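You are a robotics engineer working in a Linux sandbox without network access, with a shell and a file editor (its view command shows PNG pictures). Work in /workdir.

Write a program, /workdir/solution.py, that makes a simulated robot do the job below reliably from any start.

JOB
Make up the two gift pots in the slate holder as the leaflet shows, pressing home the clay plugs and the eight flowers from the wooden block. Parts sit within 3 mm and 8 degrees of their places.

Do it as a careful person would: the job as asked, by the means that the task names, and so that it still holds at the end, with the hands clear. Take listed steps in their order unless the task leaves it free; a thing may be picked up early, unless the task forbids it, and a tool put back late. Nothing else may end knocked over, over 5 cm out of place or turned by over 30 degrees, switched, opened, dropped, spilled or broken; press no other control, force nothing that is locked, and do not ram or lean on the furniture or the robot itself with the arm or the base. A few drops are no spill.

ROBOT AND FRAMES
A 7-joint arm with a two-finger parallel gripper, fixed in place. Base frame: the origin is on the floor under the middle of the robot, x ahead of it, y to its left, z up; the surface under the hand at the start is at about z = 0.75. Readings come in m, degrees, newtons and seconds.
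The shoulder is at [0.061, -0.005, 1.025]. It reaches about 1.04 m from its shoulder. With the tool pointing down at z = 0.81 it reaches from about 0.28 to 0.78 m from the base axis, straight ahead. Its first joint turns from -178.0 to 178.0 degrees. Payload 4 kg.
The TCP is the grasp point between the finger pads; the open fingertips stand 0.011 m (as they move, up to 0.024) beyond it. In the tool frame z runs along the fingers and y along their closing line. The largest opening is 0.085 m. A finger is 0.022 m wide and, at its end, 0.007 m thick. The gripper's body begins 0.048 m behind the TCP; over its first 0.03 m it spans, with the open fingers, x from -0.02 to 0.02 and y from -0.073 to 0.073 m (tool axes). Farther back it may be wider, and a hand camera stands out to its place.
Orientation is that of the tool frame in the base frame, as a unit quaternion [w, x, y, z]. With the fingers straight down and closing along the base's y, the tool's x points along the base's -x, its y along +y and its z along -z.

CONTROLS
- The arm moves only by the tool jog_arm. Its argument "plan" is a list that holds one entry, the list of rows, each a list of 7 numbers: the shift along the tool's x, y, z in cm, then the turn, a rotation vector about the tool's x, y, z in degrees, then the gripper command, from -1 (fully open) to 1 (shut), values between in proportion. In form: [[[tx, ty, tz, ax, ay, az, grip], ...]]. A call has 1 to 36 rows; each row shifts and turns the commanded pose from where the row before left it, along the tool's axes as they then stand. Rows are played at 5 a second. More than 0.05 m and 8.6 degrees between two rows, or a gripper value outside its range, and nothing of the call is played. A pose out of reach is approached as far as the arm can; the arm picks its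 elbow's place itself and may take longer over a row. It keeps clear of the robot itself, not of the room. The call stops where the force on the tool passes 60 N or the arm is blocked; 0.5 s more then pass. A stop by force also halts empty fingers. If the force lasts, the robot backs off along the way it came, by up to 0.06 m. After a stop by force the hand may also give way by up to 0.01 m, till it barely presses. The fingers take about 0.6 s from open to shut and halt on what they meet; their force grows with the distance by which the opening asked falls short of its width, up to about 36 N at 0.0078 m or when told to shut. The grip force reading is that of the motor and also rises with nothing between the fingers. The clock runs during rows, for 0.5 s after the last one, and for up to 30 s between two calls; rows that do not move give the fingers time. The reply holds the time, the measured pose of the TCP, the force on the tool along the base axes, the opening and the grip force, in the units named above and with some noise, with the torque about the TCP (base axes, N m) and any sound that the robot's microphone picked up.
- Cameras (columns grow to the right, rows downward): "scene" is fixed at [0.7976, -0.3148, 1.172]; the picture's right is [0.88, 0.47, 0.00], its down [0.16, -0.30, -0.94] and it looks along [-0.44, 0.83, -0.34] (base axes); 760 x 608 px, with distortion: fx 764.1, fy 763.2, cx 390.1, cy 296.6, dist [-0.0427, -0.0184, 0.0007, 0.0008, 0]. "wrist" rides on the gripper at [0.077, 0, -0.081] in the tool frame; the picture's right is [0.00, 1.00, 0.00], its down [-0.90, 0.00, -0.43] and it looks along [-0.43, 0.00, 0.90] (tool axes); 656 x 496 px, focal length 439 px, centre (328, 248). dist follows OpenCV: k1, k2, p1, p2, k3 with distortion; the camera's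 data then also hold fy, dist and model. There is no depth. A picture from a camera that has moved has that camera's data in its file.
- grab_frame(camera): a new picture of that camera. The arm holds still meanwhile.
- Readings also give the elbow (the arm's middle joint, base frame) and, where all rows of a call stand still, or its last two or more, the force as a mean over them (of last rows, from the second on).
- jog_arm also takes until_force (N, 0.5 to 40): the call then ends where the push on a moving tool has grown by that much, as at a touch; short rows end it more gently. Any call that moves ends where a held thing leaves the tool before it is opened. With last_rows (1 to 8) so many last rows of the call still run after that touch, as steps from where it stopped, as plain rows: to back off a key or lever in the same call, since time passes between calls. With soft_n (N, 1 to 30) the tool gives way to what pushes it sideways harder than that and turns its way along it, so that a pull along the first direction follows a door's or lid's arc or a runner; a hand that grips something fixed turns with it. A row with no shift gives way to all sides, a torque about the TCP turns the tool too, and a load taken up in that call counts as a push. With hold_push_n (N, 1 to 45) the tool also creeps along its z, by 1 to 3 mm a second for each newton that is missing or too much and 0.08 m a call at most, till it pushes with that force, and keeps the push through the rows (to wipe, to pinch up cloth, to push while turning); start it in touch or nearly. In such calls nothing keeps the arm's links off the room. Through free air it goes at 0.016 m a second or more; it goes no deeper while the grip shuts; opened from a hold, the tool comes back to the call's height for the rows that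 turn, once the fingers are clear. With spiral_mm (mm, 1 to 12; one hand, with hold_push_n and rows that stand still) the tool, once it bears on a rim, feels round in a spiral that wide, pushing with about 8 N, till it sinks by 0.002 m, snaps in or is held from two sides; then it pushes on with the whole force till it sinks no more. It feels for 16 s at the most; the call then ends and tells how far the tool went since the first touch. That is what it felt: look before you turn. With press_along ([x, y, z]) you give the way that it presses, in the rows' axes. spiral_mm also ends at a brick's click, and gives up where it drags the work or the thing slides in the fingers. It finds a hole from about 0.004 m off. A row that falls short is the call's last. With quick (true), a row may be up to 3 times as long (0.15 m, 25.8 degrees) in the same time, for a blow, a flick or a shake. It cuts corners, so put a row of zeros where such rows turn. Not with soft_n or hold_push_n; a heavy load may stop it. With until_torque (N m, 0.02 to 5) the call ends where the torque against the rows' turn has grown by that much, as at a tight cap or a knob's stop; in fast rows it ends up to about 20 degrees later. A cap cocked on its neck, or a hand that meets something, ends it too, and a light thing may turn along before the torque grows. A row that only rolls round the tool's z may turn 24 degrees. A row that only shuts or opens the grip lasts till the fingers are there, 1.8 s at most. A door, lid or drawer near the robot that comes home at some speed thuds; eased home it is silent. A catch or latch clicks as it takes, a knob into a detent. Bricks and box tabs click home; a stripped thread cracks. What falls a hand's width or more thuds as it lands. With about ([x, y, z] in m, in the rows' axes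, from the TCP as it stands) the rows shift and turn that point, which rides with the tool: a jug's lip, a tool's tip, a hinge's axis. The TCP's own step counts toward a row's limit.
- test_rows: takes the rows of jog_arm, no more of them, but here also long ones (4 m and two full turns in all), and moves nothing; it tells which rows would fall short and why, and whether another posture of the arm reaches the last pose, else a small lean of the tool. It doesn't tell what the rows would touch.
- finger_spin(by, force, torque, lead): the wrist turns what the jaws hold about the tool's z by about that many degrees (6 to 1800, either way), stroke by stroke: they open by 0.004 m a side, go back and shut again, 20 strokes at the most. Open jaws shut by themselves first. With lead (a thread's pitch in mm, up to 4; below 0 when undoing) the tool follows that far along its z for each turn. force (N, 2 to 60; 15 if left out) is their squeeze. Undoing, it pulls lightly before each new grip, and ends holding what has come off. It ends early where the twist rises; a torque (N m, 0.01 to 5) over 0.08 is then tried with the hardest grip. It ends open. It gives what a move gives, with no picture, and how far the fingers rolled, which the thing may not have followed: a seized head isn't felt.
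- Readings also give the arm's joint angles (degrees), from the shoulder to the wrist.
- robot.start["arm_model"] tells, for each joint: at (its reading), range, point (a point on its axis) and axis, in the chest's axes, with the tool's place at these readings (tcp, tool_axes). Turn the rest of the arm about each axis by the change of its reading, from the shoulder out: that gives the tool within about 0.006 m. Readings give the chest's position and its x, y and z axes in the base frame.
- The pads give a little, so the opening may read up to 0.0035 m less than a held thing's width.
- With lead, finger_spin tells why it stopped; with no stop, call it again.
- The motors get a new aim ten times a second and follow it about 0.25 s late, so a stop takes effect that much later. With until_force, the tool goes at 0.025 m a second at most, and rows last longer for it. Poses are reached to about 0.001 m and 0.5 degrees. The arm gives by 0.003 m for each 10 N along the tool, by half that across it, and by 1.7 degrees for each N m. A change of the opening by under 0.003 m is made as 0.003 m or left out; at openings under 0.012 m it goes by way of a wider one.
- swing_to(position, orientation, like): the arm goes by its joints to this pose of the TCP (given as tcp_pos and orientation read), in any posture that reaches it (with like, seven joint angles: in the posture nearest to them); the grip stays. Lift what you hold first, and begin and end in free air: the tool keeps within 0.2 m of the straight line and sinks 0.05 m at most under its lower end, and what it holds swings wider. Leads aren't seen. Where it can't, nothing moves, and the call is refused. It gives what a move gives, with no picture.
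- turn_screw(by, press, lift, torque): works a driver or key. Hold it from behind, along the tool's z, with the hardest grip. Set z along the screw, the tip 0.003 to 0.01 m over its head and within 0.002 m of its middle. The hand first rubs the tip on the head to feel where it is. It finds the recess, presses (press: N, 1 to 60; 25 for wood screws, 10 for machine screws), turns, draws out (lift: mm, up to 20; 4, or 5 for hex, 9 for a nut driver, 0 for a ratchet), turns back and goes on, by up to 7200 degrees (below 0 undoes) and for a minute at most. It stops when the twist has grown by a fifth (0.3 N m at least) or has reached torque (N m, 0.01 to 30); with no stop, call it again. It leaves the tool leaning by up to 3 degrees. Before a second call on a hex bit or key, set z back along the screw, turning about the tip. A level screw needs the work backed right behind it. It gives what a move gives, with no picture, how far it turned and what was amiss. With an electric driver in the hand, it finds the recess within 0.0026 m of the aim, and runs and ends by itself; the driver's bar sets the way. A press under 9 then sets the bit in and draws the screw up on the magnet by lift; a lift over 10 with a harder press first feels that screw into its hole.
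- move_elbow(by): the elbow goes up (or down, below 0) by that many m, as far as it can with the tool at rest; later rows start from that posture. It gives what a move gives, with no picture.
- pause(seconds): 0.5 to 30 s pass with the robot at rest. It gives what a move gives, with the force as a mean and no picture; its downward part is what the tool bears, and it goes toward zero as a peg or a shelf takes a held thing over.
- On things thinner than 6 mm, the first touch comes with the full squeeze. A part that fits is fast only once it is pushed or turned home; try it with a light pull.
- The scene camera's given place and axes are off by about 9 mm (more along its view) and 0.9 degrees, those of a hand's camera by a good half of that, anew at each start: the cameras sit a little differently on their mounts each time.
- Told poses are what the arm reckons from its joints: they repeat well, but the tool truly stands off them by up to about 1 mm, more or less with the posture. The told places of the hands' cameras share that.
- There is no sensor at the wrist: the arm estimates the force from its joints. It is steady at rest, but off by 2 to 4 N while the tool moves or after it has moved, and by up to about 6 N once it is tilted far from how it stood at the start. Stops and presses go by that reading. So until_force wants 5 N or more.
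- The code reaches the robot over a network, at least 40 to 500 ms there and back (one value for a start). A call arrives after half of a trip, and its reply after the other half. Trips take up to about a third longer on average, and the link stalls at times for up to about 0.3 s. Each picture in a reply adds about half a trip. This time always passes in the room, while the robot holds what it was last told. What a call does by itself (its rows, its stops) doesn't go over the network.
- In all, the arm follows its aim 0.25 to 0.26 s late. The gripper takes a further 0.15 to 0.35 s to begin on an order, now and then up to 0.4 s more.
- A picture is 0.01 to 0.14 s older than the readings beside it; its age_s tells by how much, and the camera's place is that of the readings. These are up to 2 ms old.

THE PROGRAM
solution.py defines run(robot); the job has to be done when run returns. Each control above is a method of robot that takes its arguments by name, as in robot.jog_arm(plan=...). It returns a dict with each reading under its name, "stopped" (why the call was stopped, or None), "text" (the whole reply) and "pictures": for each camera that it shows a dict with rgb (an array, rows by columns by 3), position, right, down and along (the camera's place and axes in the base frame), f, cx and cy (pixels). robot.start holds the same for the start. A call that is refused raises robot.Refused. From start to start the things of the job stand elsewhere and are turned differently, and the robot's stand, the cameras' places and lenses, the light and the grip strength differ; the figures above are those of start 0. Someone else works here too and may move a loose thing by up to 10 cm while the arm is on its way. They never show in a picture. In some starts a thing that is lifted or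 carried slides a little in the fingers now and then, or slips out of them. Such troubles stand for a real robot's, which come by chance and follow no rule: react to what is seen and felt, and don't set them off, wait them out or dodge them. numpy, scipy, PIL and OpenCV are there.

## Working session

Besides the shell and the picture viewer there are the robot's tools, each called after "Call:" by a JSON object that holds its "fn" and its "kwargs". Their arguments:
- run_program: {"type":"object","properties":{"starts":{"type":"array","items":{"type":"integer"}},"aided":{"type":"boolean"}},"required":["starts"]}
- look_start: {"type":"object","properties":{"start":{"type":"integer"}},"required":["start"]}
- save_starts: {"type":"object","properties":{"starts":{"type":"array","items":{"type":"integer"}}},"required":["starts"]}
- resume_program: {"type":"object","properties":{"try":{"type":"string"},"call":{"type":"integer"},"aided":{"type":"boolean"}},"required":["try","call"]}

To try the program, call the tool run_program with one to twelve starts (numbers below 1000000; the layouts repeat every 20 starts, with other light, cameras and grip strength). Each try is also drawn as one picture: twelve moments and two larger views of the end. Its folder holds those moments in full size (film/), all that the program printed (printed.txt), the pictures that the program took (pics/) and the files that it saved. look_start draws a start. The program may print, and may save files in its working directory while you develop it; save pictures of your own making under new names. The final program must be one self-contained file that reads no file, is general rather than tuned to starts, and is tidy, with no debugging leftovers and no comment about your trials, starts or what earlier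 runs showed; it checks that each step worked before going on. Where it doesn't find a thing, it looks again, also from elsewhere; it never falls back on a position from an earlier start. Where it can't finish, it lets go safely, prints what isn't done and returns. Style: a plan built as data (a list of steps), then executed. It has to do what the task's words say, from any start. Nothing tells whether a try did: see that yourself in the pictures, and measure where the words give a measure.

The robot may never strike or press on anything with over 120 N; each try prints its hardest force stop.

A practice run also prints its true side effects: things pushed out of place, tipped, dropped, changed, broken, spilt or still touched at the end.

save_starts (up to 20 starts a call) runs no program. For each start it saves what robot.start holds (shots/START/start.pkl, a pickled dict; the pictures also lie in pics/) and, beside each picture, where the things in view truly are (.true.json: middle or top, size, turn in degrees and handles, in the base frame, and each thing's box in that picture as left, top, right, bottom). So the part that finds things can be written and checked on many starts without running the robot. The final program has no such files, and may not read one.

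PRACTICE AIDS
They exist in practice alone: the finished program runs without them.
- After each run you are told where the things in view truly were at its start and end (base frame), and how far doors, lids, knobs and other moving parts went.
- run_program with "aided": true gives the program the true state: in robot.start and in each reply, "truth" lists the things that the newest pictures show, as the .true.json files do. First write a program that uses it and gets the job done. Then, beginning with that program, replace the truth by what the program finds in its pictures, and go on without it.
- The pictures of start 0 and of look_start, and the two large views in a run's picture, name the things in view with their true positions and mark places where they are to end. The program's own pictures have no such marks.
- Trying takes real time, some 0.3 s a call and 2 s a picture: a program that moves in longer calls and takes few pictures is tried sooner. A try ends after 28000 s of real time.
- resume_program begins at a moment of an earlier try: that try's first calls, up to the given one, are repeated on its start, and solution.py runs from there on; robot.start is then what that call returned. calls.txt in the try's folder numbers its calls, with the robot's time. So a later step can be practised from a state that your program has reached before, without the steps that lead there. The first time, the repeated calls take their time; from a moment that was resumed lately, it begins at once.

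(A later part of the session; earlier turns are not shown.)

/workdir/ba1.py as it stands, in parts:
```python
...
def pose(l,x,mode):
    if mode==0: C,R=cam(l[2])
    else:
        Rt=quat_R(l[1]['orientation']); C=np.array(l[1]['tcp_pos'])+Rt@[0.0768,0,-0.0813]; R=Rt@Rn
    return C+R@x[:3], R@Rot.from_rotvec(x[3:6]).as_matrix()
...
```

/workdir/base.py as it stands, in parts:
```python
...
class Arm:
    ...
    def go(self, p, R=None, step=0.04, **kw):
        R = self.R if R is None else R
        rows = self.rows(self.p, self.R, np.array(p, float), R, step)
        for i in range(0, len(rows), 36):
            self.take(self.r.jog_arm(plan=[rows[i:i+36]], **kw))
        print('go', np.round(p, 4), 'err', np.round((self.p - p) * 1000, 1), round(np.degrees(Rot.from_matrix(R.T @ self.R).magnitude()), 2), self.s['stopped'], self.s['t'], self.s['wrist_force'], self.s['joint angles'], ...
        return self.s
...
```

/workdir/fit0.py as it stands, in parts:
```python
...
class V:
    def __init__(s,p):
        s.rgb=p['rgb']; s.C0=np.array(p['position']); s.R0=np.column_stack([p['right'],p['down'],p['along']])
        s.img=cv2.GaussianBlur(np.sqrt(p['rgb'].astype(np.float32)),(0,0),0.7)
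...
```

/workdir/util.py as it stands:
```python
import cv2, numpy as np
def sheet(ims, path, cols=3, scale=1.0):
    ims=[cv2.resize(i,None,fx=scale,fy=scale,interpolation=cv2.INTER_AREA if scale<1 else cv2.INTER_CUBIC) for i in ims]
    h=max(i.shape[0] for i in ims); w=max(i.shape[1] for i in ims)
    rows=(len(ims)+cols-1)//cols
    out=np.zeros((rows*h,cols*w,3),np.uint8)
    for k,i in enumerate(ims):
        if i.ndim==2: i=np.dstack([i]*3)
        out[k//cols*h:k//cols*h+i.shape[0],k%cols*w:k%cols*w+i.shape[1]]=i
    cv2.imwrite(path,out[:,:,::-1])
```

View /workdir/v/a.png

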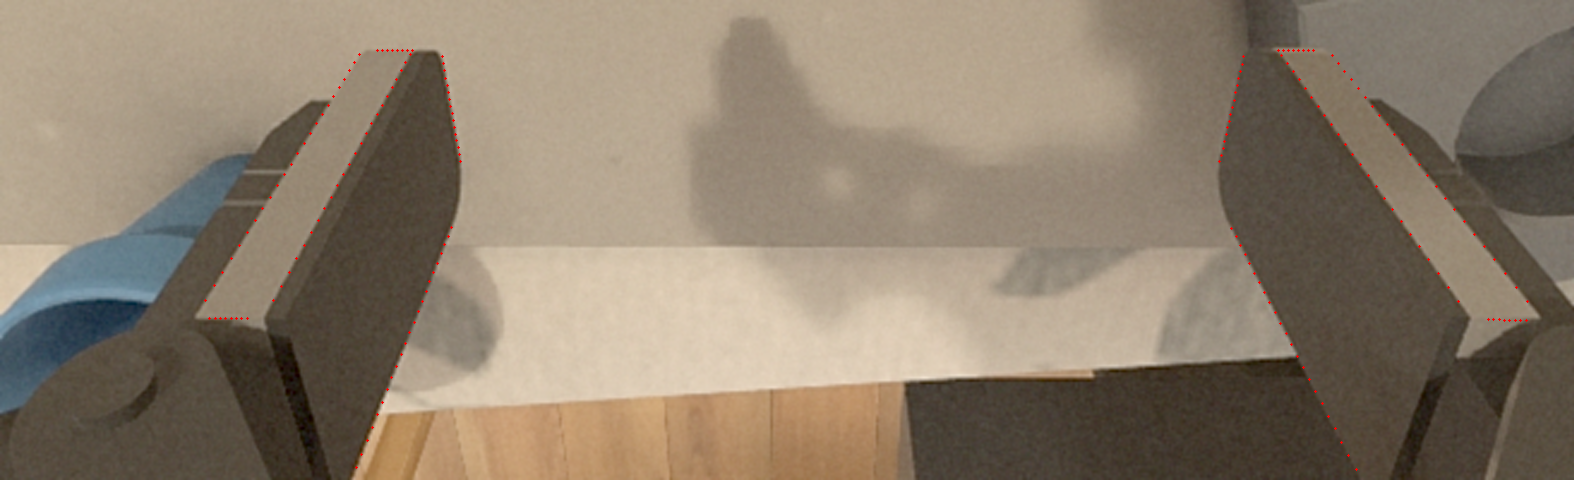

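```bash
cd /workdir; cat > lib.py <<'EOF'
import cv2
import numpy as np
from scipy.spatial.transform import Rotation

UP = np.array([0.0, 0.0, 1.0])

def pose(position=(0, 0, 0), rotation=np.eye(3)):
    T = np.eye(4)
    T[:3, :3], T[:3, 3] = rotation, position
    return T

def turn(axis, degrees):
    return Rotation.from_euler(axis, degrees, degrees=True).as_matrix()

def apply(T, points):
    return np.asarray(points) @ T[:3, :3].T + T[:3, 3]

def unit(v):
    return v / np.linalg.norm(v, axis=-1, keepdims=True)

def wrap(degrees, period=360):
    return (degrees + period / 2) % period - period / 2

def bearing(v):
    return np.degrees(np.arctan2(v[1], v[0]))

def hand_down(heading, tilt=0):
    return turn("z", heading) @ np.diag([-1.0, 1.0, -1.0]) @ turn("y", tilt)

TOLD_MOUNT = pose([0.0767, 0, -0.0813], turn("y", -25.59) @ turn("z", 90))

def circle(centre, radius, n):
    a = np.linspace(0, 2 * np.pi, n, endpoint=False)
    ring = np.c_[np.cos(a), np.sin(a), 0 * a]
    return np.c_[np.add(centre, radius * ring), np.cross(UP, ring)]

def line(a, b, n):
    a, b = np.array(a, float), np.array(b, float)
    return np.c_[a + np.outer((np.arange(n) + 0.5) / n, b - a), np.tile(unit(b - a), (n, 1))]

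class Lathe:
    def __init__(self, profile, rings, sides):
        self.profile, self.rings, self.sides = np.array(profile), rings, sides
        solid = np.zeros((700, 400), np.uint8)
        cv2.fillPoly(solid, [np.round(self.profile * 1e4 + [0, 50]).astype(np.int32)], 1)
        self.solid = cv2.erode(solid, np.ones((7, 7))) > 0
    def edges(self, eye):
        parts = [circle([0, 0, self.profile[i, 1]], self.profile[i, 0], n) for i, n in self.rings]
        for i, n in self.sides:
            (r0, z0), (r1, z1) = self.profile[i:i + 2]
            grazing = (r0 + (r1 - r0) / (z1 - z0) * (eye[2] - z0)) / (np.hypot(*eye[:2]) + 1e-9)
            for side in (1, -1) if abs(grazing) < 1 else ():
                a = np.arctan2(eye[1], eye[0]) + side * np.arccos(grazing)
                c, s = np.cos(a), np.sin(a)
                parts.append(line([r0 * c, r0 * s, z0], [r1 * c, r1 * s, z1], n))
        E = np.vstack(parts)
        rays = E[:, None, :3] + unit(eye - E[:, :3])[:, None] * np.arange(0.001, 0.08, 0.001)[:, None]
        r = np.clip(np.hypot(rays[..., 0], rays[..., 1]) * 1e4, 0, 399).astype(int)
        z = np.clip(rays[..., 2] * 1e4 + 50, 0, 699).astype(int)
        return E[~self.solid[z, r].any(axis=1)]

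POT = Lathe([(0, 0), (0.0182, 0), (0.0275, 0.0395), (0.031, 0.0395), (0.0317, 0.0537), (0.0291, 0.0537), (0.0255, 0.0395), (0.0165, 0.003), (0, 0.003)],
            rings=[(1, 30), (3, 40), (4, 48), (5, 48)], sides=[(1, 8), (3, 3)])
PLUG_BODY = Lathe([(0, 0), (0.015, 0), (0.0244, 0.033), (0.0244, 0.0567), (0, 0.0567)], rings=[(1, 24), (2, 30), (3, 60)], sides=[(1, 7), (2, 5)])
HOLES = np.array([[0.015 * np.cos(a), 0.015 * np.sin(a), 0.0567] for a in np.radians([-90, 30, 150])] + [[0, 0, 0.0567]])

class Plug:
    def edges(self, eye):
        holes = [circle(h - [0, 0, d], r, 12) for h in HOLES for r, d in ((0.0032, 0), (0.00165, 0.0013))]
        return np.vstack([PLUG_BODY.edges(eye)] + holes)

class Slab:
    def __init__(self, length, width, height, rings=()):
        self.size, self.rings = np.array([length, width, height]), rings
    def edges(self, eye):
        x, y, h = self.size * [0.5, 0.5, 1]
        corners = np.array([[-x, -y, h], [x, -y, h], [x, y, h], [-x, y, h]])
        parts = [circle(c, r, n) for c, r, n in self.rings]
        for a, b in zip(corners, np.roll(corners, -1, axis=0)):
            n = int(60 * np.linalg.norm(b - a) / (2 * x + 2 * y))
            parts.append(line(a, b, n))
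            if np.cross(b - a, UP) @ (eye - a) > 0:
                parts.append(line(a - h * UP, b - h * UP, n // 2))
        return np.vstack(parts)

HOLDER = Slab(0.21, 0.084, 0.03, [([s, 0, 0.0288], 0.024, 36) for s in (-0.052, 0.052)])
BLOCK = Slab(0.104, 0.2, 0.025)

class Pads:
    def edges(self, eye):
        x, w, tip, root = 0.011, 0.04255, 0.0114, -0.0262
        parts = []
        for s in (1, -1):
            parts += [line([x, s * (w + t), tip - 0.004], [x, s * (w + t), root + 0.001], 24) for t in (0.00133, 0.0064)]
            parts += [line([x, s * (w + 0.0023), root], [x, s * (w + 0.0054), root], 8),
                      line([x - 0.003, s * w, tip], [0.004 - x, s * w, tip], 16),
                      line([-x, s * w, tip - 0.005], [-x, s * w, root + 0.002], 24)]
        return np.vstack(parts)

class View:
    def __init__(self, picture, mount=TOLD_MOUNT):
        told = pose(picture["position"], np.column_stack([picture[k] for k in ("right", "down", "along")]))
        self.tool = told @ np.linalg.inv(TOLD_MOUNT)
        self.camera = self.tool @ mount
        self.f, self.centre = picture["f"], np.array([picture["cx"], picture["cy"]]) - 0.5
        self.rgb = picture["rgb"]
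        self.tone = cv2.GaussianBlur(np.sqrt(self.rgb.astype(np.float32)), (0, 0), 0.7)
        self._grain = {}
    def project(self, points):
        q = (points - self.camera[:3, 3]) @ self.camera[:3, :3]
        return q[..., :2] / np.maximum(q[..., 2:], 1e-3) * self.f + self.centre
    def rays(self, uv):
        d = (np.asarray(uv) - self.centre) / self.f
        return unit(np.concatenate([d, np.ones_like(d[..., :1])], axis=-1)) @ self.camera[:3, :3].T
    def inside(self, uv, margin=4):
        return ((uv > margin) & (uv < np.array(self.rgb.shape[1::-1]) - 1 - margin)).all(axis=-1)
    def eye(self, T):
        return apply(np.linalg.inv(T), self.camera[:3, 3])
    def normals(self, points, tangents):
        uv = self.project(points)
        t = unit(self.project(points + 1e-4 * tangents) - uv + 1e-12)
        return uv, np.stack([t[..., 1], -t[..., 0]], axis=-1)
    def grain(self, blur):
        if blur not in self._grain:
            gx, gy = (cv2.Sobel(self.tone, cv2.CV_32F, *d, scale=1 / 8) for d in ((1, 0), (0, 1)))
            xx, yy, xy = (gx * gx).sum(2), (gy * gy).sum(2), (gx * gy).sum(2)
            field = np.dstack([xx - yy, 2 * xy]) / (xx + yy + 0.03)[..., None]
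            self._grain[blur] = cv2.GaussianBlur(field, (0, 0), blur)
        return self._grain[blur]
    def nearest_edges(self, uv, n, reach):
        s = np.arange(-reach - 1, reach + 1.01, 0.5)
        along = np.c_[-n[:, 1], n[:, 0]]
        cuts = sum(sample(self.tone, uv[:, None] + k * along[:, None] + s[:, None] * n[:, None]) for k in (-1.5, 0, 1.5)) / 3
        g = np.linalg.norm(cuts[:, 2:] - cuts[:, :-2], axis=2)
        a, b, c, s = g[:, :-2], g[:, 1:-1], g[:, 2:], s[2:-2]
        merit = np.where((b >= a) & (b >= c) & (b > 0.12), np.minimum(b, 1) * np.exp(-(s / reach) ** 2), 0)
        best = np.arange(len(uv)), merit.argmax(axis=1)
        offset = s[best[1]] + 0.25 * (a - c)[best] / np.minimum((a - 2 * b + c)[best], -1e-6)
        return offset, (merit[best] > 0) & self.inside(uv)

def sample(image, uv):
    flat = np.asarray(uv, np.float32).reshape(-1, 2)
    padded = np.zeros((-(-len(flat) // 1024) * 1024, 2), np.float32)
    padded[:len(flat)] = np.clip(flat, -9, 9999)
    values = cv2.remap(image, padded.reshape(-1, 1024, 2), None, cv2.INTER_LINEAR)
    return values.reshape(len(padded), -1)[:len(flat)].reshape(np.shape(uv)[:-1] + image.shape[2:])

def nudge(T, step):
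    return pose(T[:3, 3] + step[:3], Rotation.from_rotvec(step[3:]).as_matrix() @ T[:3, :3])

def fit(shape, T, views, slack, reaches=(4, 3, 2, 2)):
    slack, moved = np.array(slack, float), np.zeros(6)
    for reach in reaches:
        J, r, seen = [], [], 0
        for view in views:
            E = shape.edges(view.eye(T))
            P = apply(T, E[:, :3])
            uv, n = view.normals(P, E[:, 3:] @ T[:3, :3].T)
            offset, ok = view.nearest_edges(uv, n, reach)
            slope = np.stack([((view.project(P + 1e-4 * e) - uv) * n).sum(1) * 1e4 for e in np.eye(3)], axis=1)
            J.append(np.c_[slope, np.cross(P - T[:3, 3], slope)][ok] * slack)
            r.append(offset[ok])
            seen += view.inside(uv).sum()
        J, r, step = np.vstack(J), np.concatenate(r), np.zeros(6)
        for _ in range(8):
            w = 1 / (1 + ((r - J @ step) / max(0.5, reach / 4)) ** 2)
            step = np.linalg.solve(J.T * w @ J + 4 * np.eye(6), J.T @ (w * r) - 4 * moved)
        T, moved = nudge(T, step * slack), moved + step
    return T, (np.abs(r - J @ step) < 0.8).sum() / max(seen, 30)

def scores(shape, T, shifts, views, blur):
    total, count = np.zeros(len(shifts)), np.zeros(len(shifts))
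    for view in views:
        E = shape.edges(view.eye(T))
        P = apply(T, E[:, :3])
        _, n = view.normals(P, E[:, 3:] @ T[:3, :3].T)
        uv = view.project(P + shifts[:, None])
        total += (sample(view.grain(blur), uv) * np.c_[n[:, 0] ** 2 - n[:, 1] ** 2, 2 * n[:, 0] * n[:, 1]]).sum(axis=(1, 2))
        count += len(P)
    return total / count

def grid(*axes):
    return np.stack(np.meshgrid(*axes, indexing="ij"), axis=-1).reshape(-1, len(axes))

def span(half, step):
    n = int(round(half / step))
    return np.arange(-n, n + 1) * step

def calibrate(pictures):
    views = [View(p) for p in pictures]
    for view in views:
        view.camera = TOLD_MOUNT
    T = np.eye(4)
    for half, step, blur in ((0.016, 0.001, 3), (0.001, 0.00025, 1)):
        shifts = grid(*[span(half, step)] * 3)
        T = pose(T[:3, 3] + shifts[scores(Pads(), T, shifts, views, blur).argmax()])
    T, support = fit(Pads(), T, views, [0.01] * 3 + [0.01] * 3, (5, 4, 3, 2, 2, 1.5))
    return np.linalg.inv(T) @ TOLD_MOUNT, support

class Arm:
    def __init__(self, robot):
        self.robot, self.grip, self.mount = robot, -1.0, TOLD_MOUNT
        self.read(robot.start)
        self.aim = self.at.copy()
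    def read(self, reply):
        w, x, y, z = reply["orientation"]
        self.reply, self.at = reply, pose(reply["tcp_pos"], Rotation.from_quat([x, y, z, w]).as_matrix())
        self.width, self.force = reply["gripper_width"], np.array(reply.get("mean force", reply["wrist_force"]))
    def rows(self, start, goal, step):
        shift = goal[:3, 3] - start[:3, 3]
        spin = Rotation.from_matrix(start[:3, :3].T @ goal[:3, :3]).as_rotvec(degrees=True)
        n = int(max(1, np.ceil(np.linalg.norm(shift) / step), np.ceil(np.linalg.norm(spin) / 8)))
        frames = start[:3, :3] @ Rotation.from_rotvec(np.outer(np.arange(n) / n, spin), degrees=True).as_matrix()
        return [[*map(float, R.T @ shift * 100 / n), *map(float, spin / n), self.grip] for R in frames]
    def jog(self, rows, **options):
        self.read(self.robot.jog_arm(plan=[rows], **options))
        r = self.reply
        extra = [l for l in r['text'].split('\n') if not l.startswith(('t:', 'tcp_pos', 'orientation', 'wrist_', 'gripper_', 'joint', 'elbow', 'chest', 'mean force'))]
        print('  jog', r['t'], np.round(self.at[:3, 3] * 1000, 1), 'F', np.round(self.force, 1), 'w', self.width, r['gripper_force'], options, r['stopped'], extra)
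    def move(self, goal, step=0.04, **options):
        rows = self.rows(self.aim, goal, step)
        for i in range(0, len(rows), 36):
            self.jog(rows[i:i + 36], **options)
            if self.reply["stopped"]:
                break
        off = np.linalg.norm(self.at[:3, 3] - goal[:3, 3])
        self.aim = self.at.copy() if self.reply["stopped"] or off > 0.002 else goal.copy()
    def open_to(self, width):
        self.grip = float(np.clip(1 - 2 * width / 0.085, -1, 1))
        self.jog([[0] * 6 + [self.grip]])
    def look(self):
        self.frame = self.robot.grab_frame(camera="wrist")
        return View(self.frame["pictures"]["wrist"], self.mount)
EOF
cat > t_cal.py <<'EOF'
from lib import *
import pickle,time
np.set_printoptions(suppress=True,linewidth=200,precision=2)
def show(m,s): 
    d=np.linalg.inv(TOLD_MOUNT)@m; print(d[:3,3]*1000,Rotation.from_matrix(d[:3,:3]).as_rotvec(degrees=True),round(s,2))
print(TOLD_MOUNT[:3,:3].T)
L=[l[2] for l in pickle.load(open('runs/004_start13/log.pkl','rb'))]
print(np.load('m13.npy')*[1000,1000,1000,57.3,57.3,57.3])
t=time.time()
for i in (0,3,12,14,15): show(*calibrate([L[i]]))
show(*calibrate(L[:4])); print(time.time()-t)
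for i in range(20): show(*calibrate([pickle.load(open(f'shots/{i}/start.pkl','rb'))['pictures']['wrist']]))
EOF
python3 t_cal.py
```

```text
[[ 0.    1.    0.  ]
 [-0.9   0.   -0.43]
 [-0.43  0.    0.9 ]]
[-5.5   3.76  1.36 -0.33 -0.15 -0.01]
[-5.63  3.68  1.69] [-0.18 -0.1   0.06] 0.97
[-5.44  3.7   1.68] [-0.16 -0.2   0.07] 0.99
[-5.39  3.69  1.68] [-0.17 -0.23  0.07] 0.99
[-5.52  3.75  1.68] [-0.13 -0.15  0.08] 0.97
[-5.46  3.77  1.65] [-0.12 -0.16  0.09] 0.99
[-5.4   3.65  1.7 ] [-0.2  -0.21  0.08] 0.99
6.399140357971191
[ 5.88  4.61 -4.42] [-0.19  0.42 -0.03] 1.0
[-4.02 -1.39 -2.01] [ 0.08  0.07 -0.37] 1.0
[1.95 0.91 8.86] [ 0.71 -0.06 -0.46] 0.95
[2.89 2.41 4.05] [-0.1  -0.24  0.08] 0.99
[ 1.3   1.02 -0.45] [ 0.46 -0.14 -0.03] 0.99
[0.84 3.37 5.51] [-0.13  0.06 -0.07] 0.98
[-2.71  0.33  3.91] [ 0.61 -0.39 -0.26] 0.97
[ 1.17 -0.34  6.76] [ 0.03 -0.47 -0.28] 0.98
[-4.    0.16  0.44] [ 0.13 -0.13  0.  ] 0.99
[-1.36 -1.32 -1.08] [ 0.29 -0.06 -0.02] 0.98
[-2.89 -2.9  -2.62] [0.1  0.44 0.36] 1.0
[-0.25  2.88 -8.21] [ 0.3  -0.09 -0.22] 0.99
[ 3.34 -0.71  7.6 ] [-0.    0.59  0.74] 0.99
[-5.39  3.79  1.65] [-0.11 -0.22  0.08] 0.99
[-0.88 -3.52  1.98] [-0.12 -0.04  0.12] 0.97
[ 1.68 -3.79  0.8 ] [ 0.06  0.33 -0.26] 0.97
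[ 0.    4.65 -1.54] [-0.15  0.37  0.18] 0.99
[-7.04  1.1  -4.55] [ 0.41 -0.14  0.08] 0.99
[-1.09  0.71  8.5 ] [ 0.14 -0.2  -0.01] 0.99
[ 1.08 -1.89 13.33] [0.2  0.09 0.25] 0.98
```

```bash
cd /workdir; cat > exp.py <<'EOF'
import pickle
np.set_printoptions(suppress=True,linewidth=200)
Z = 0.759
LOG = []
def tr(a, name):
    return [t for t in a.frame['truth'] if t['name'] == name]
def T_of(t, z):
    return pose([*t['centre'][:2], z], turn('z', t['yaw']))
def look(a, tag=''):
    v = a.look(); LOG.append((tag, a.frame['pictures']['wrist'], a.frame.get('truth'), a.width)); pickle.dump((a.mount, LOG), open('log.pkl', 'wb')); return v
def hand(p, h, z=None):
    return pose([p[0], p[1], p[2] if z is None else z], hand_down(h))
def head_for(p, h, period):
    c = bearing(np.array(p[:2]) - [0.06, 0]) + 180
    return c + wrap(h - c, period)
def up(a, z):
    g = a.aim.copy(); g[2, 3] = z; a.move(g)
def locate(a, shape, name, z, h, zh, slack):
    T = T_of(tr(a, name)[0], z)
    a.move(hand(T[:3, 3], h, 0.95)); a.move(hand(T[:3, 3], h, zh))
    v = look(a, name); t = tr(a, name)[0]
    T, s = fit(shape, T_of(t, z), [v], slack)
    print(name, 'truth', t['centre'], t['yaw'], 'fit', np.round(T[:3, 3] * 1000, 1), round(bearing(T[:3, 0]), 1), round(s, 2))
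    return T
def overview(a):
    up(a, 1.0); a.move(hand([0.42, 0.15, 1.2], 190)); look(a, 'over')
def setup(robot):
    a = Arm(robot)
    a.mount, s = calibrate([robot.start['pictures']['wrist']])
    return a
EOF
cat lib.py exp.py > solution.py; cat >> solution.py <<'EOF'
def run(robot):
    a = setup(robot)
    a.read(robot.swing_to(position=[0.45, 0.15, 1.1], orientation=[0, 1, 0, 0], like=[21, 25, 0, 85, 0, 70, -21])); a.aim = a.at.copy()
    overview(a)
    H = locate(a, HOLDER, 'slate pot holder', Z, 195, 0.93, [.003, .003, .002, 0, 0, .03])
    hy = bearing(H[:3, 0])
    for name, side in (('white gift pot', -1), ('blue gift pot', 1)):
        overview(a)
        T = locate(a, POT, name, Z, 200, 0.88, [.003, .003, .002, 0, 0, 0])
        a.move(hand(T[:3, 3], 200, 0.88)); a.move(hand(T[:3, 3], 200, Z + 0.052), 0.02)
        a.open_to(0); up(a, 0.9); look(a, 'held pot')
        S = apply(H, [side * 0.052, 0, 0])
        a.move(hand(S, 195, 0.9)); a.move(hand(S, 195, Z + 0.052 + 0.035)); look(a, 'over socket')
        a.move(hand(S, 195, Z + 0.052), 0.004, until_force=6)
        a.open_to(0.085); up(a, 0.9); look(a, 'seated'); print(tr(a, name))
    for name, side in (('green clay plug', -1), ('brown clay plug', 1)):
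        overview(a)
        T = locate(a, Plug(), name, Z, 200 if side < 0 else 130, 0.88, [.003, .003, .002, 0, 0, .05])
        h = 180 + wrap(bearing(T[:3, 0]) - hy, 120) - (0 if side < 0 else 60); h2 = 180 - (0 if side < 0 else 60)
        a.move(hand(T[:3, 3], h, 0.88)); a.move(hand(T[:3, 3], h, Z + 0.057 + 0.012), 0.02)
        a.open_to(0); up(a, 0.92); look(a, 'held plug'); print(tr(a, name))
        S = apply(H, [side * 0.052, 0, 0])
        a.move(hand(S, h2, 0.92)); a.move(hand(S, h2, Z + 0.069 + 0.065)); look(a, 'over pot')
        a.move(hand(S, h2, Z + 0.069), 0.004, until_force=6)
        look(a, 'touch'); print(tr(a, name))
        a.open_to(0.07); up(a, 0.9); a.open_to(0); look(a, 'in pot'); print(tr(a, name))
        a.move(hand(S, h2, 0.83), 0.004, until_force=6)
        for k in range(7):
            a.jog([[0, 0, 0.2, 0, 0, 0, 1]])
        a.aim = a.at.copy(); up(a, 0.9); a.open_to(0.085); look(a, 'pressed'); print(tr(a, name))
EOF
```

```text
(no output)
```

Call:
{"fn": "run_program", "kwargs": {"starts": [13], "aided": true}}

```text
start 13: the program ran to its end; ended at 161 s after 105 calls; force stops 0; side effects: none; picture: runs/005_start13/film.png
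truly, at the start (base frame, m): slate pot holder middle [0.382, 0.053, 0.774], turned -75.0 degrees; white gift pot middle [0.457, 0.391, 0.786], turned 165.0 degrees; blue gift pot middle [0.32, 0.383, 0.786], turned -167.0 degrees; green clay plug middle [0.477, 0.253, 0.788], turned 180.0 degrees; wired bunny tail middle [0.4, -0.117, 0.801], turned -90.0 degrees; wired bunny tail middle [0.45, -0.178, 0.801], turned -90.0 degrees; wired bunny tail middle [0.5, -0.118, 0.801], turned -90.0 degrees; wired cotton boll middle [0.549, -0.178, 0.815], turned -90.0 degrees; brown clay plug middle [0.597, 0.164, 0.788], turned 132.0 degrees; wired statice sprig middle [0.4, -0.177, 0.798], turned -90.0 degrees; wired statice sprig middle [0.45, -0.118, 0.798], turned -90.0 degrees; wired statice sprig middle [0.5, -0.178, 0.798], turned -90.0 degrees; wired straw flower middle [0.549, -0.118, 0.814], turned -90.0 degrees; grey project board middle [0.476, 0.103, 0.754], turned -90.0 degrees; gift pot pair leaflet middle [0.765, 0.05, 0.883], turned -90.0 degrees; flower block middle [0.475, -0.147, 0.771], turned -90.0 degrees
truly, at the end (base frame, m): slate pot holder middle [0.382, 0.053, 0.774], turned -75.0 degrees; white gift pot middle [0.37, 0.104, 0.796], turned 160.0 degrees; blue gift pot middle [0.397, 0.003, 0.796], turned -172.0 degrees; green clay plug middle [0.37, 0.104, 0.802], turned 165.0 degrees; wired bunny tail middle [0.4, -0.117, 0.801], turned -90.0 degrees; wired bunny tail middle [0.45, -0.178, 0.801], turned -90.0 degrees; wired bunny tail middle [0.5, -0.118, 0.801], turned -90.0 degrees; wired cotton boll middle [0.549, -0.178, 0.815], turned -90.0 degrees; brown clay plug middle [0.397, 0.003, 0.802], turned 165.0 degrees; wired statice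 sprig middle [0.4, -0.177, 0.798], turned -90.0 degrees; wired statice sprig middle [0.45, -0.118, 0.798], turned -90.0 degrees; wired statice sprig middle [0.5, -0.178, 0.798], turned -90.0 degrees; wired straw flower middle [0.549, -0.118, 0.814], turned -90.0 degrees; grey project board middle [0.476, 0.103, 0.754], turned -90.0 degrees; flower block middle [0.475, -0.147, 0.771], turned -90.0 degrees; gift pot pair leaflet middle [0.765, 0.05, 0.883], turned -90.0 degrees
 None []
  jog 131.9 [595.9 164.2 919.8] F [-0.9  0.7 -0.8] w 0.0489 40.8 {} None []
[{'name': 'brown clay plug', 'centre': [0.596, 0.164, 0.88], 'size': [0.049, 0.049, 0.057], 'yaw': 132.0, 'tilt': 0, 'foot_top_z': [0.851, 0.909]}]
  jog 134.6 [394.7   3.8 920.2] F [ 0.7 -1.1 -0.2] w 0.0489 40.3 {} None []
  jog 135.7 [395.2   3.6 893.1] F [-0.4 -1.1 -1.2] w 0.0489 40.5 {} None []
  jog 140.0 [395.4   3.4 843.9] F [-0.5 -1.   0.7] w 0.0489 40.6 {'until_force': 6} stopped in row 15: the force on the tool changed by as much as was asked; the commanded pose now lies on the row's line, as far along as the tool got ["stopped in row 15: the force on the tool changed by as much as was asked; the commanded pose now lies on the row's line, as far along as the tool got"]
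[{'name': 'brown clay plug', 'centre': [0.396, 0.003, 0.804], 'size': [0.049, 0.049, 0.057], 'yaw': 165.0, 'tilt': 0, 'foot_top_z': [0.775, 0.833]}]
  jog 142.0 [395.4   3.4 843.9] F [-0.4 -0.8  0.2] w 0.0699 0.0 {} None []
  jog 143.3 [395.4   3.  900.5] F [ 0.9 -0.6 -1.7] w 0.0699 0.1 {} None []
  jog 145.2 [395.8   3.3 899.8] F [ 0.1 -1.5 -1.3] w 0.0 32.8 {} None []
[{'name': 'brown clay plug', 'centre': [0.396, 0.003, 0.804], 'size': [0.049, 0.049, 0.057], 'yaw': 165.0, 'tilt': 0, 'foot_top_z': [0.775, 0.832]}]
  jog 149.3 [396.1   3.6 855.8] F [-1.  -1.   1.1] w 0.0 31.1 {'until_force': 6} stopped in row 13: the force on the tool changed by as much as was asked; the commanded pose now lies on the row's line, as far along as the tool got ["stopped in row 13: the force on the tool changed by as much as was asked; the commanded pose now lies on the row's line, as far along as the tool got"]
  jog 150.3 [396.3   3.6 855.7] F [-1.4 -0.7  4.4] w 0.0 33.1 {} None []
  jog 151.5 [396.1   3.4 855.6] F [-0.9  0.2  8.9] w 0.0 30.2 {} None []
  jog 152.5 [396.4   3.7 855.4] F [-1.8 -0.7 13.1] w 0.0 33.1 {} None []
  jog 153.6 [396.5   3.6 854.5] F [-2.5 -0.1 16.2] w 0.0 33.1 {} None ['heard: snap']
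  jog 154.7 [396.7   3.7 854.5] F [-3.1  0.1 20.1] w 0.0 31.1 {} None []
  jog 155.8 [396.9   3.6 854.5] F [-3.9  0.3 24.8] w 0.0 33.0 {} None []
  jog 156.8 [397.2   3.6 854.4] F [-3.8 -0.2 29.4] w 0.0 33.2 {} None []
  jog 158.1 [395.2   3.4 887.3] F [ 0.  -0.2 -1.6] w 0.0 32.8 {} None []
  jog 159.9 [395.2   3.4 887.2] F [ 0.1 -0.1 -1.6] w 0.0848 0.2 {} None []
[{'name': 'brown clay plug', 'centre': [0.397, 0.003, 0.802], 'size': [0.049, 0.049, 0.057], 'yaw': 165.0, 'tilt': 0, 'foot_top_z': [0.774, 0.831]}]
```

```bash
cd /workdir; sed -e 's/stopped in row \([0-9]*\): the force on the tool changed.*/STOP \1/' -e "s/{} None \[\]//" runs/005_start13/printed.txt | grep -nE "truth|name|STOP|heard|w 0.06|F \[.* [0-9][0-9]\.[0-9]\]" | cut -c1-170 | head -48; python3 -c "
import pickle
from util import *
m,L=pickle.load(open('runs/005_start13/log.pkl','rb'))
print([l[0] for l in L])
sheet([L[i][1]['rgb'] for i in (0,4,5,6,13,14,15,16,18)],'v/a.png',3,0.7)
"
```

```text
5:slate pot holder truth [0.382, 0.053, 0.774] -75.0 fit [381.5  53.5 757.6] -75.0 0.91
10:white gift pot truth [0.457, 0.391, 0.786] 165.0 fit [456.5 390.5 757.9] 165.0 0.9
13:  jog 33.2 [456.7 391.5 812.5] F [ 0.1 -0.3  1.9] w 0.0632 40.9 
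14:  jog 34.8 [456.6 391.  901.1] F [-1.  -0.7 -1.3] w 0.0632 41.1 
15:  jog 37.8 [368.7 103.8 900.9] F [ 0.6  0.  -0.6] w 0.0632 40.5 
16:  jog 39.1 [368.5 104.2 846.2] F [ 0.9 -0.7 -1.8] w 0.0632 40.6 
17:  jog 42.1 [369.4 104.1 822.6] F [1.  0.2 0.4] w 0.0632 40.7 {'until_force': 6} STOP 8
20:[{'name': 'white gift pot', 'centre': [0.369, 0.105, 0.796], 'size': [0.064, 0.064, 0.054], 'yaw': 160.0, 'tilt': 0, 'foot_top_z': [0.769, 0.823]}]
25:blue gift pot truth [0.32, 0.383, 0.786] -167.0 fit [319.5 382.2 757.8] -167.0 0.85
28:  jog 59.1 [319.  382.7 811.1] F [-0.4 -0.3  0.1] w 0.0629 40.3 
29:  jog 60.8 [319.1 382.4 900.2] F [-0.1 -1.2 -0.6] w 0.0629 40.4 
30:  jog 64.3 [394.    3.  899.9] F [ 0.7 -0.2 -0.1] w 0.0629 40.4 
31:  jog 65.5 [394.1   3.2 845.2] F [-0.2 -0.7 -1.1] w 0.0629 40.6 
32:  jog 68.6 [393.7   4.  821.2] F [-0.2  0.2  0.8] w 0.0629 40.5 {'until_force': 6} STOP 8
35:[{'name': 'blue gift pot', 'centre': [0.395, 0.004, 0.796], 'size': [0.064, 0.064, 0.054], 'yaw': -172.0, 'tilt': 0, 'foot_top_z': [0.769, 0.823]}]
40:green clay plug truth [0.477, 0.253, 0.788] 180.0 fit [476.6 252.4 758.4] 179.6 0.92
45:[{'name': 'green clay plug', 'centre': [0.478, 0.252, 0.879], 'size': [0.049, 0.049, 0.057], 'yaw': 180.0, 'tilt': 0, 'foot_top_z': [0.85, 0.908]}]
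48:  jog 95.4 [368.1 103.6 845.4] F [-1.8 -1.3  0.3] w 0.0489 39.8 {'until_force': 6} STOP 15
49:[{'name': 'green clay plug', 'centre': [0.369, 0.104, 0.804], 'size': [0.049, 0.049, 0.057], 'yaw': 165.0, 'tilt': 0, 'foot_top_z': [0.775, 0.832]}]
50:  jog 97.4 [368.2 103.6 845.3] F [-1.9 -1.2 -0.4] w 0.0699 0.0 
51:  jog 98.8 [368.9 103.  899.8] F [-0.1 -1.2 -1.2] w 0.0699 0.0 
53:[{'name': 'green clay plug', 'centre': [0.369, 0.103, 0.804], 'size': [0.049, 0.049, 0.057], 'yaw': 165.0, 'tilt': 0, 'foot_top_z': [0.775, 0.832]}]
54:  jog 104.7 [368.8 103.5 855.8] F [-0.6 -1.6  1.5] w 0.0 32.7 {'until_force': 6} STOP 13
57:  jog 108.0 [369.2 103.6 855.4] F [-1.2 -2.  14.8] w 0.0 31.3 
58:  jog 109.0 [369.4 103.6 854.6] F [-1.4 -1.2 16.5] w 0.0 30.7 {} None ['heard: snap']
59:  jog 110.1 [369.5 103.6 854.6] F [-2.2 -1.4 21.5] w 0.0 31.3 
60:  jog 111.2 [369.7 103.7 854.6] F [-3.1 -1.7 26.4] w 0.0 31.3 
61:  jog 112.3 [370.3 103.9 854.4] F [-4.  -2.2 31.5] w 0.0 31.3 
64:[{'name': 'green clay plug', 'centre': [0.37, 0.104, 0.802], 'size': [0.049, 0.049, 0.057], 'yaw': 165.0, 'tilt': 0, 'foot_top_z': [0.774, 0.831]}]
69:brown clay plug truth [0.597, 0.164, 0.788] 132.0 fit [595.9 163.5 758.2] 131.9 0.92
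74:[{'name': 'brown clay plug', 'centre': [0.596, 0.164, 0.88], 'size': [0.049, 0.049, 0.057], 'yaw': 132.0, 'tilt': 0, 'foot_top_z': [0.851, 0.909]}]
77:  jog 140.0 [395.4   3.4 843.9] F [-0.5 -1.   0.7] w 0.0489 40.6 {'until_force': 6} STOP 15
78:[{'name': 'brown clay plug', 'centre': [0.396, 0.003, 0.804], 'size': [0.049, 0.049, 0.057], 'yaw': 165.0, 'tilt': 0, 'foot_top_z': [0.775, 0.833]}]
79:  jog 142.0 [395.4   3.4 843.9] F [-0.4 -0.8  0.2] w 0.0699 0.0 
80:  jog 143.3 [395.4   3.  900.5] F [ 0.9 -0.6 -1.7] w 0.0699 0.1 
82:[{'name': 'brown clay plug', 'centre': [0.396, 0.003, 0.804], 'size': [0.049, 0.049, 0.057], 'yaw': 165.0, 'tilt': 0, 'foot_top_z': [0.775, 0.832]}]
83:  jog 149.3 [396.1   3.6 855.8] F [-1.  -1.   1.1] w 0.0 31.1 {'until_force': 6} STOP 13
86:  jog 152.5 [396.4   3.7 855.4] F [-1.8 -0.7 13.1] w 0.0 33.1 
87:  jog 153.6 [396.5   3.6 854.5] F [-2.5 -0.1 16.2] w 0.0 33.1 {} None ['heard: snap']
88:  jog 154.7 [396.7   3.7 854.5] F [-3.1  0.1 20.1] w 0.0 31.1 
89:  jog 155.8 [396.9   3.6 854.5] F [-3.9  0.3 24.8] w 0.0 33.0 
90:  jog 156.8 [397.2   3.6 854.4] F [-3.8 -0.2 29.4] w 0.0 33.2 
93:[{'name': 'brown clay plug', 'centre': [0.397, 0.003, 0.802], 'size': [0.049, 0.049, 0.057], 'yaw': 165.0, 'tilt': 0, 'foot_top_z': [0.774, 0.831]}]
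['over', 'slate pot holder', 'over', 'white gift pot', 'held pot', 'over socket', 'seated', 'over', 'blue gift pot', 'held pot', 'over socket', 'seated', 'over', 'green clay plug', 'held plug', 'over pot', 'touch', 'in pot', 'pressed', 'over', 'brown clay plug', 'held plug', 'over pot', 'touch', 'in pot', 'pressed']
```

View /workdir/v/a.png

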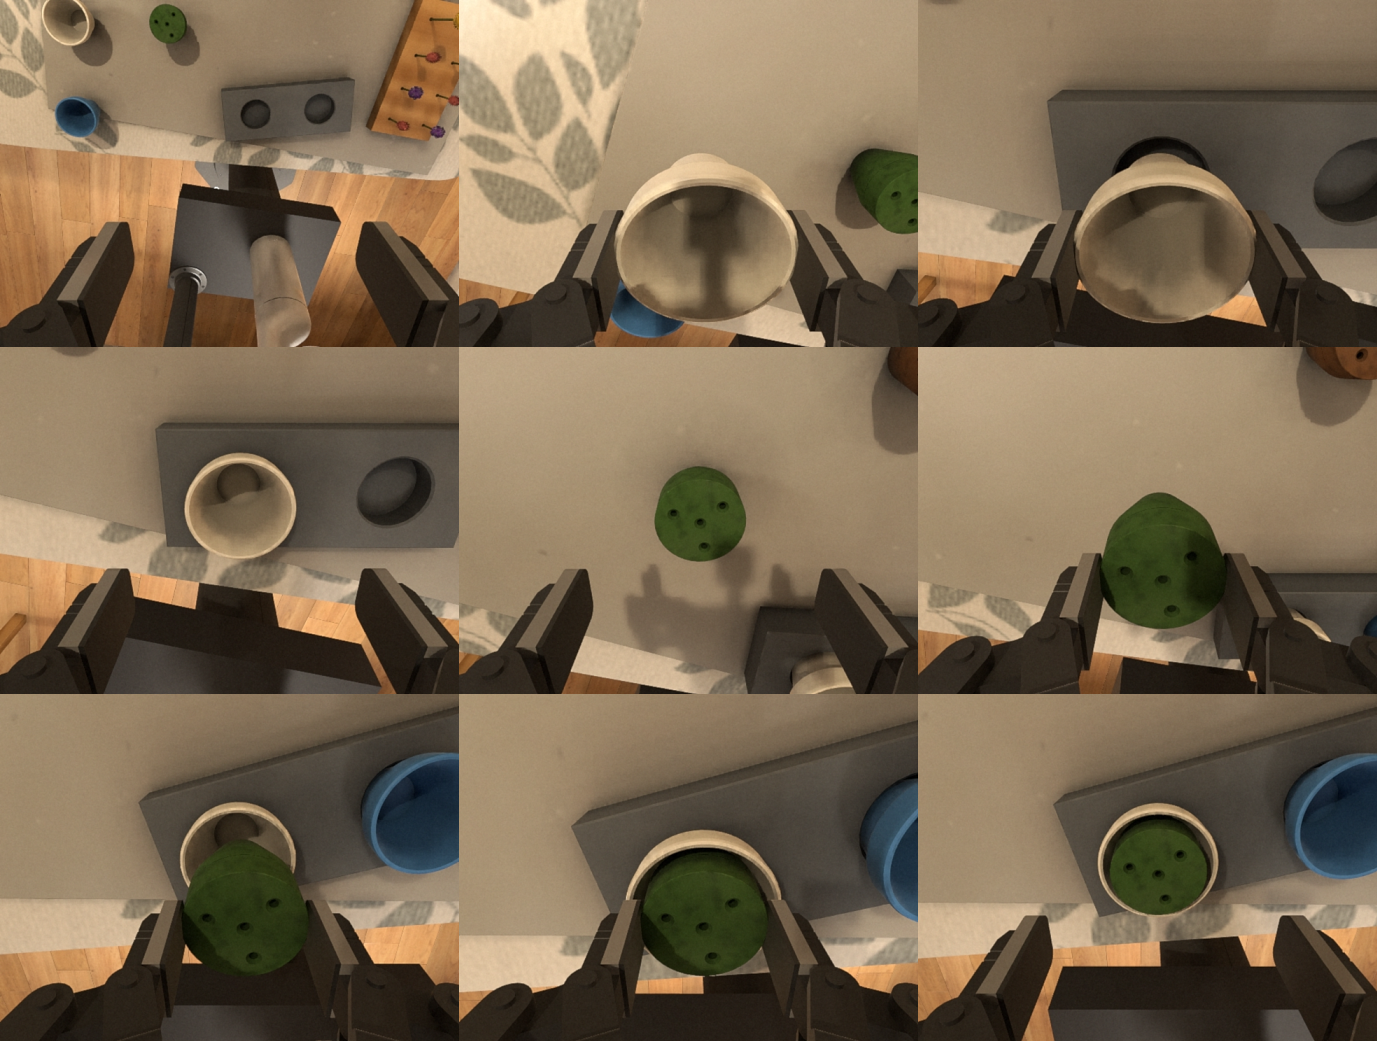

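```bash
cd /workdir; tail -3 runs/005_start13/calls.txt; python3 - <<'EOF'
s=open('lib.py').read()
s=s.replace("""r['gripper_force'], options, r['stopped'], extra)""","""r['gripper_force'], *[e[:40] for e in extra])""")
open('lib.py','w').write(s)
s=open('exp.py').read()
s=s.replace("""    a.mount, s = calibrate([robot.start['pictures']['wrist']])""","""    a.look(); a.mount, s = calibrate([a.frame['pictures']['wrist']])""")
open('exp.py','w').write(s)
EOF
cat lib.py exp.py > solution.py; cat >> solution.py <<'EOF'
def run(robot):
    a = setup(robot)
    up(a, 0.97)
    a.move(hand([0.45, -0.15, 0.97], 90)); look(a)
    B = locate(a, BLOCK, 'flower block', Z, 90, 0.95, [.003, .003, .002, 0, 0, .03])
    a.move(hand([0.4, 0, 0.97], 105)); look(a)
    for name, off, hc, pname, k in (('wired bunny tail', (-0.03, -0.075), 0.0615, 'green clay plug', 0), ('wired statice sprig', (0.03, -0.075), 0.060, 'brown clay plug', 1), ('wired statice sprig', (-0.03, -0.025), 0.060, 'brown clay plug', 2)):
        a.move(hand([0.39, 0.05, 0.97], 195)); look(a)
        t = tr(a, pname)[0]; P = T_of(t, 0.7743)
        hole = apply(P, HOLES[k]); h = head_for(hole, bearing(hole - P[:3, 3]), 180)
        a.move(hand(hole, h, 0.92)); v = look(a, 'plug'); P, s = fit(Plug(), P, [v], [.003, .003, .002, 0, 0, .05]); hole = apply(P, HOLES[k]); print('hole', hole, s, h)
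        F = apply(B, [*off, 0.005]); up(a, 0.96)
        a.move(hand(F, 180, 0.96)); a.open_to(0.04); a.move(hand(F, 180, 0.885)); look(a, 'hover')
        a.move(hand(F, 180, F[2] + hc + 0.0155), 0.01); v = look(a, 'around'); print('tip in tool', apply(np.linalg.inv(v.tool), F))
        a.open_to(0); v = look(a, 'shut'); tip = apply(np.linalg.inv(v.tool), F); print('tip in tool', tip)
        a.move(hand(F, 180, F[2] + hc + 0.0155 + 0.025), 0.005); up(a, 0.96); v = look(a, 'lifted'); print('tip px', v.project(apply(v.tool, tip)))
        a.move(hand(hole, h, 0.96)); g = hand(hole, h, hole[2] + tip[2] + 0.005); a.move(g, 0.02)
        for i in range(2):
            v = look(a, 'aim'); P, s = fit(Plug(), P, [v], [.003, .003, .0005, 0, 0, .02]); hole = apply(P, HOLES[k]); e = hole - apply(v.tool, tip); print('err', e * 1000, s)
            if np.linalg.norm(e[:2]) < 0.0005: break
            g = a.aim.copy(); g[:2, 3] += e[:2]; a.move(g)
        g = a.aim.copy(); g[2, 3] -= 0.03; a.move(g, 0.003, until_force=5); v = look(a, 'touch'); print('depth', (hole - apply(v.tool, tip)) * 1000)
        for i in range(8):
            a.jog([[0, 0, 0.15, 0, 0, 0, 1]])
            if a.force[2] > 22 or 'snap' in a.reply['text']: break
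        v = look(a, 'pressed'); print('depth', (hole - apply(v.tool, tip)) * 1000)
        a.aim = a.at.copy(); a.open_to(0.026); up(a, 0.96); a.open_to(0.085); look(a, 'done'); print([(t['centre'], t['tilt'], t['foot_top_z']) for t in tr(a, name)])
EOF
```

```text
103 158.1 s jog_arm
104 159.9 s jog_arm
105 160.3 s grab_frame
```

Call:
{"fn": "resume_program", "kwargs": {"try": "005_start13", "call": 104, "aided": true}}

```text
start 13: the program ran to its end; ended at 296 s after 102 calls; force stops 0; side effects: none; picture: runs/006_start13/film.png
truly, at the start (base frame, m): slate pot holder middle [0.382, 0.053, 0.774], turned -75.0 degrees; white gift pot middle [0.457, 0.391, 0.786], turned 165.0 degrees; blue gift pot middle [0.32, 0.383, 0.786], turned -167.0 degrees; green clay plug middle [0.477, 0.253, 0.788], turned 180.0 degrees; wired bunny tail middle [0.4, -0.117, 0.801], turned -90.0 degrees; wired bunny tail middle [0.45, -0.178, 0.801], turned -90.0 degrees; wired bunny tail middle [0.5, -0.118, 0.801], turned -90.0 degrees; wired cotton boll middle [0.549, -0.178, 0.815], turned -90.0 degrees; brown clay plug middle [0.597, 0.164, 0.788], turned 132.0 degrees; wired statice sprig middle [0.4, -0.177, 0.798], turned -90.0 degrees; wired statice sprig middle [0.45, -0.118, 0.798], turned -90.0 degrees; wired statice sprig middle [0.5, -0.178, 0.798], turned -90.0 degrees; wired straw flower middle [0.549, -0.118, 0.814], turned -90.0 degrees; grey project board middle [0.476, 0.103, 0.754], turned -90.0 degrees; gift pot pair leaflet middle [0.765, 0.05, 0.883], turned -90.0 degrees; flower block middle [0.475, -0.147, 0.771], turned -90.0 degrees
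truly, at the end (base frame, m): slate pot holder middle [0.382, 0.053, 0.774], turned -75.0 degrees; white gift pot middle [0.369, 0.104, 0.796], turned 159.0 degrees; blue gift pot middle [0.397, 0.004, 0.796], turned -174.0 degrees; green clay plug middle [0.369, 0.104, 0.802], turned 164.0 degrees; wired bunny tail middle [0.373, 0.119, 0.854], turned -16.0 degrees; wired bunny tail middle [0.449, -0.177, 0.801], turned -90.0 degrees; wired bunny tail middle [0.5, -0.117, 0.801], turned -90.0 degrees; wired cotton boll middle [0.55, -0.178, 0.815], turned -90.0 degrees; brown clay plug middle [0.397, 0.004, 0.802], turned 163.0 degrees; wired statice sprig middle [0.383, 0.001, 0.852], turned -73.0 degrees; wired statice sprig middle [0.407, -0.007, 0.851], turned -138.0 degrees; wired statice sprig middle [0.499, -0.177, 0.798], turned -90.0 degrees; wired straw flower middle [0.549, -0.117, 0.814], turned -90.0 degrees; grey project board middle [0.476, 0.103, 0.754], turned -90.0 degrees; flower block middle [0.475, -0.147, 0.771], turned -90.0 degrees; gift pot pair leaflet middle [0.765, 0.05, 0.883], turned -90.0 degrees
] w 0.0148 40.4
  jog 248.1 [380.7  -1.3 897.3] F [-1.3 -1.3 -0.1] w 0.0148 40.7
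  jog 249.2 [380.7  -1.2 896. ] F [-1.6 -1.  -0.8] w 0.0151 40.6
  jog 250.3 [380.8  -1.3 895. ] F [-1.7 -0.7 -0.2] w 0.0151 41.2
  jog 251.3 [381.1  -1.4 892.9] F [-0.6  0.   0.6] w 0.0151 41.1
  jog 252.4 [380.9  -1.4 892.6] F [-1.1 -0.6  2.1] w 0.0151 41.0
depth [ 0.00084914  0.20155697 14.18617005]
  jog 254.4 [381.   -0.4 891.3] F [-0.3 -0.2  0.4] w 0.0255 0.0
  jog 255.8 [380.9  -0.6 959.3] F [-0.4  0.2 -0.5] w 0.0255 0.0
  jog 257.8 [381.1  -0.6 959.1] F [-0.2 -0.1 -0.9] w 0.0853 0.1
[([0.382, 0.001, 0.852], 0, [0.819, 0.886]), ([0.45, -0.117, 0.798], 1, [0.764, 0.832]), ([0.5, -0.177, 0.798], 1, [0.764, 0.832])]
  jog 259.6 [390.3  50.7 968.8] F [-0.4 -0.8 -0.9] w 0.0853 0.1
  jog 262.6 [406.7  -6.4 919. ] F [ 0.   0.1 -0.2] w 0.0853 0.1
hole [ 0.40651033 -0.00800426  0.83114045] 0.7727272727272727 133.00000000000009
  jog 264.3 [407.6  -6.  959.8] F [-0.7 -0.7 -0.4] w 0.0853 0.2
  jog 266.4 [ 448.4 -117.7  959.4] F [-0.9 -0.1 -0.8] w 0.0853 0.0
  jog 267.9 [ 448.9 -117.8  959.2] F [-0.8 -0.4 -1.2] w 0.0395 0.2
  jog 269.3 [ 448.5 -117.6  884.5] F [-1.4  0.1 -0.9] w 0.0395 0.1
  jog 271.8 [ 448.4 -118.   837.1] F [ 0.4  1.2 -0.5] w 0.0395 0.1
tip in tool [0.00044553 0.00005676 0.07480927]
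  jog 274.1 [ 448.4 -117.8  837.6] F [ 0.4  1.4 -0.4] w 0.0148 40.7
tip in tool [0.00027594 0.00009176 0.07507367]
  jog 276.8 [ 448.6 -118.1  862.9] F [ 0.2 -1.5 -0.3] w 0.0148 40.5
  jog 278.3 [ 448.1 -117.3  959.9] F [-0.2  0.  -0.5] w 0.0148 41.0
tip px [342.91854282 240.51298672]
  jog 281.0 [406.6  -7.3 959.5] F [ 0.6 -0.4  0.2] w 0.0148 40.8
  jog 282.5 [406.4  -6.9 910.3] F [ 0.  -0.7  0.2] w 0.0148 40.2
err [ 0.28219861 -0.35959638 -4.1573486 ] 0.6565656565656566
  jog 285.7 [406.6  -7.6 892.6] F [ 0.4 -0.9  0.9] w 0.0151 40.5 stopped in row 9: the force on the tool 
depth [ 0.40361409  0.27523084 13.82476716]
  jog 287.4 [406.7  -7.6 892.4] F [-0.5 -0.9  4. ] w 0.0151 41.1
  jog 288.4 [407.   -7.8 892.2] F [-0.8 -0.9  6.2] w 0.0151 41.0
  jog 289.5 [406.8  -7.9 891. ] F [-0.7 -1.2  4.1] w 0.0151 40.9 heard: snap
depth [-0.25688001  0.48696858 15.11950385]
  jog 292.1 [406.9  -7.9 891.1] F [ 0.  -0.9 -0.4] w 0.026 0.1
  jog 293.3 [407.   -7.1 957.3] F [-1.  -0.9 -0.7] w 0.026 0.0
  jog 295.4 [407.   -7.3 956.9] F [-1.  -1.  -0.9] w 0.0853 0.1
[([0.383, 0.001, 0.852], 0, [0.819, 0.886]), ([0.407, -0.007, 0.851], 0, [0.817, 0.885]), ([0.499, -0.177, 0.798], 0, [0.764, 0.832])]
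```

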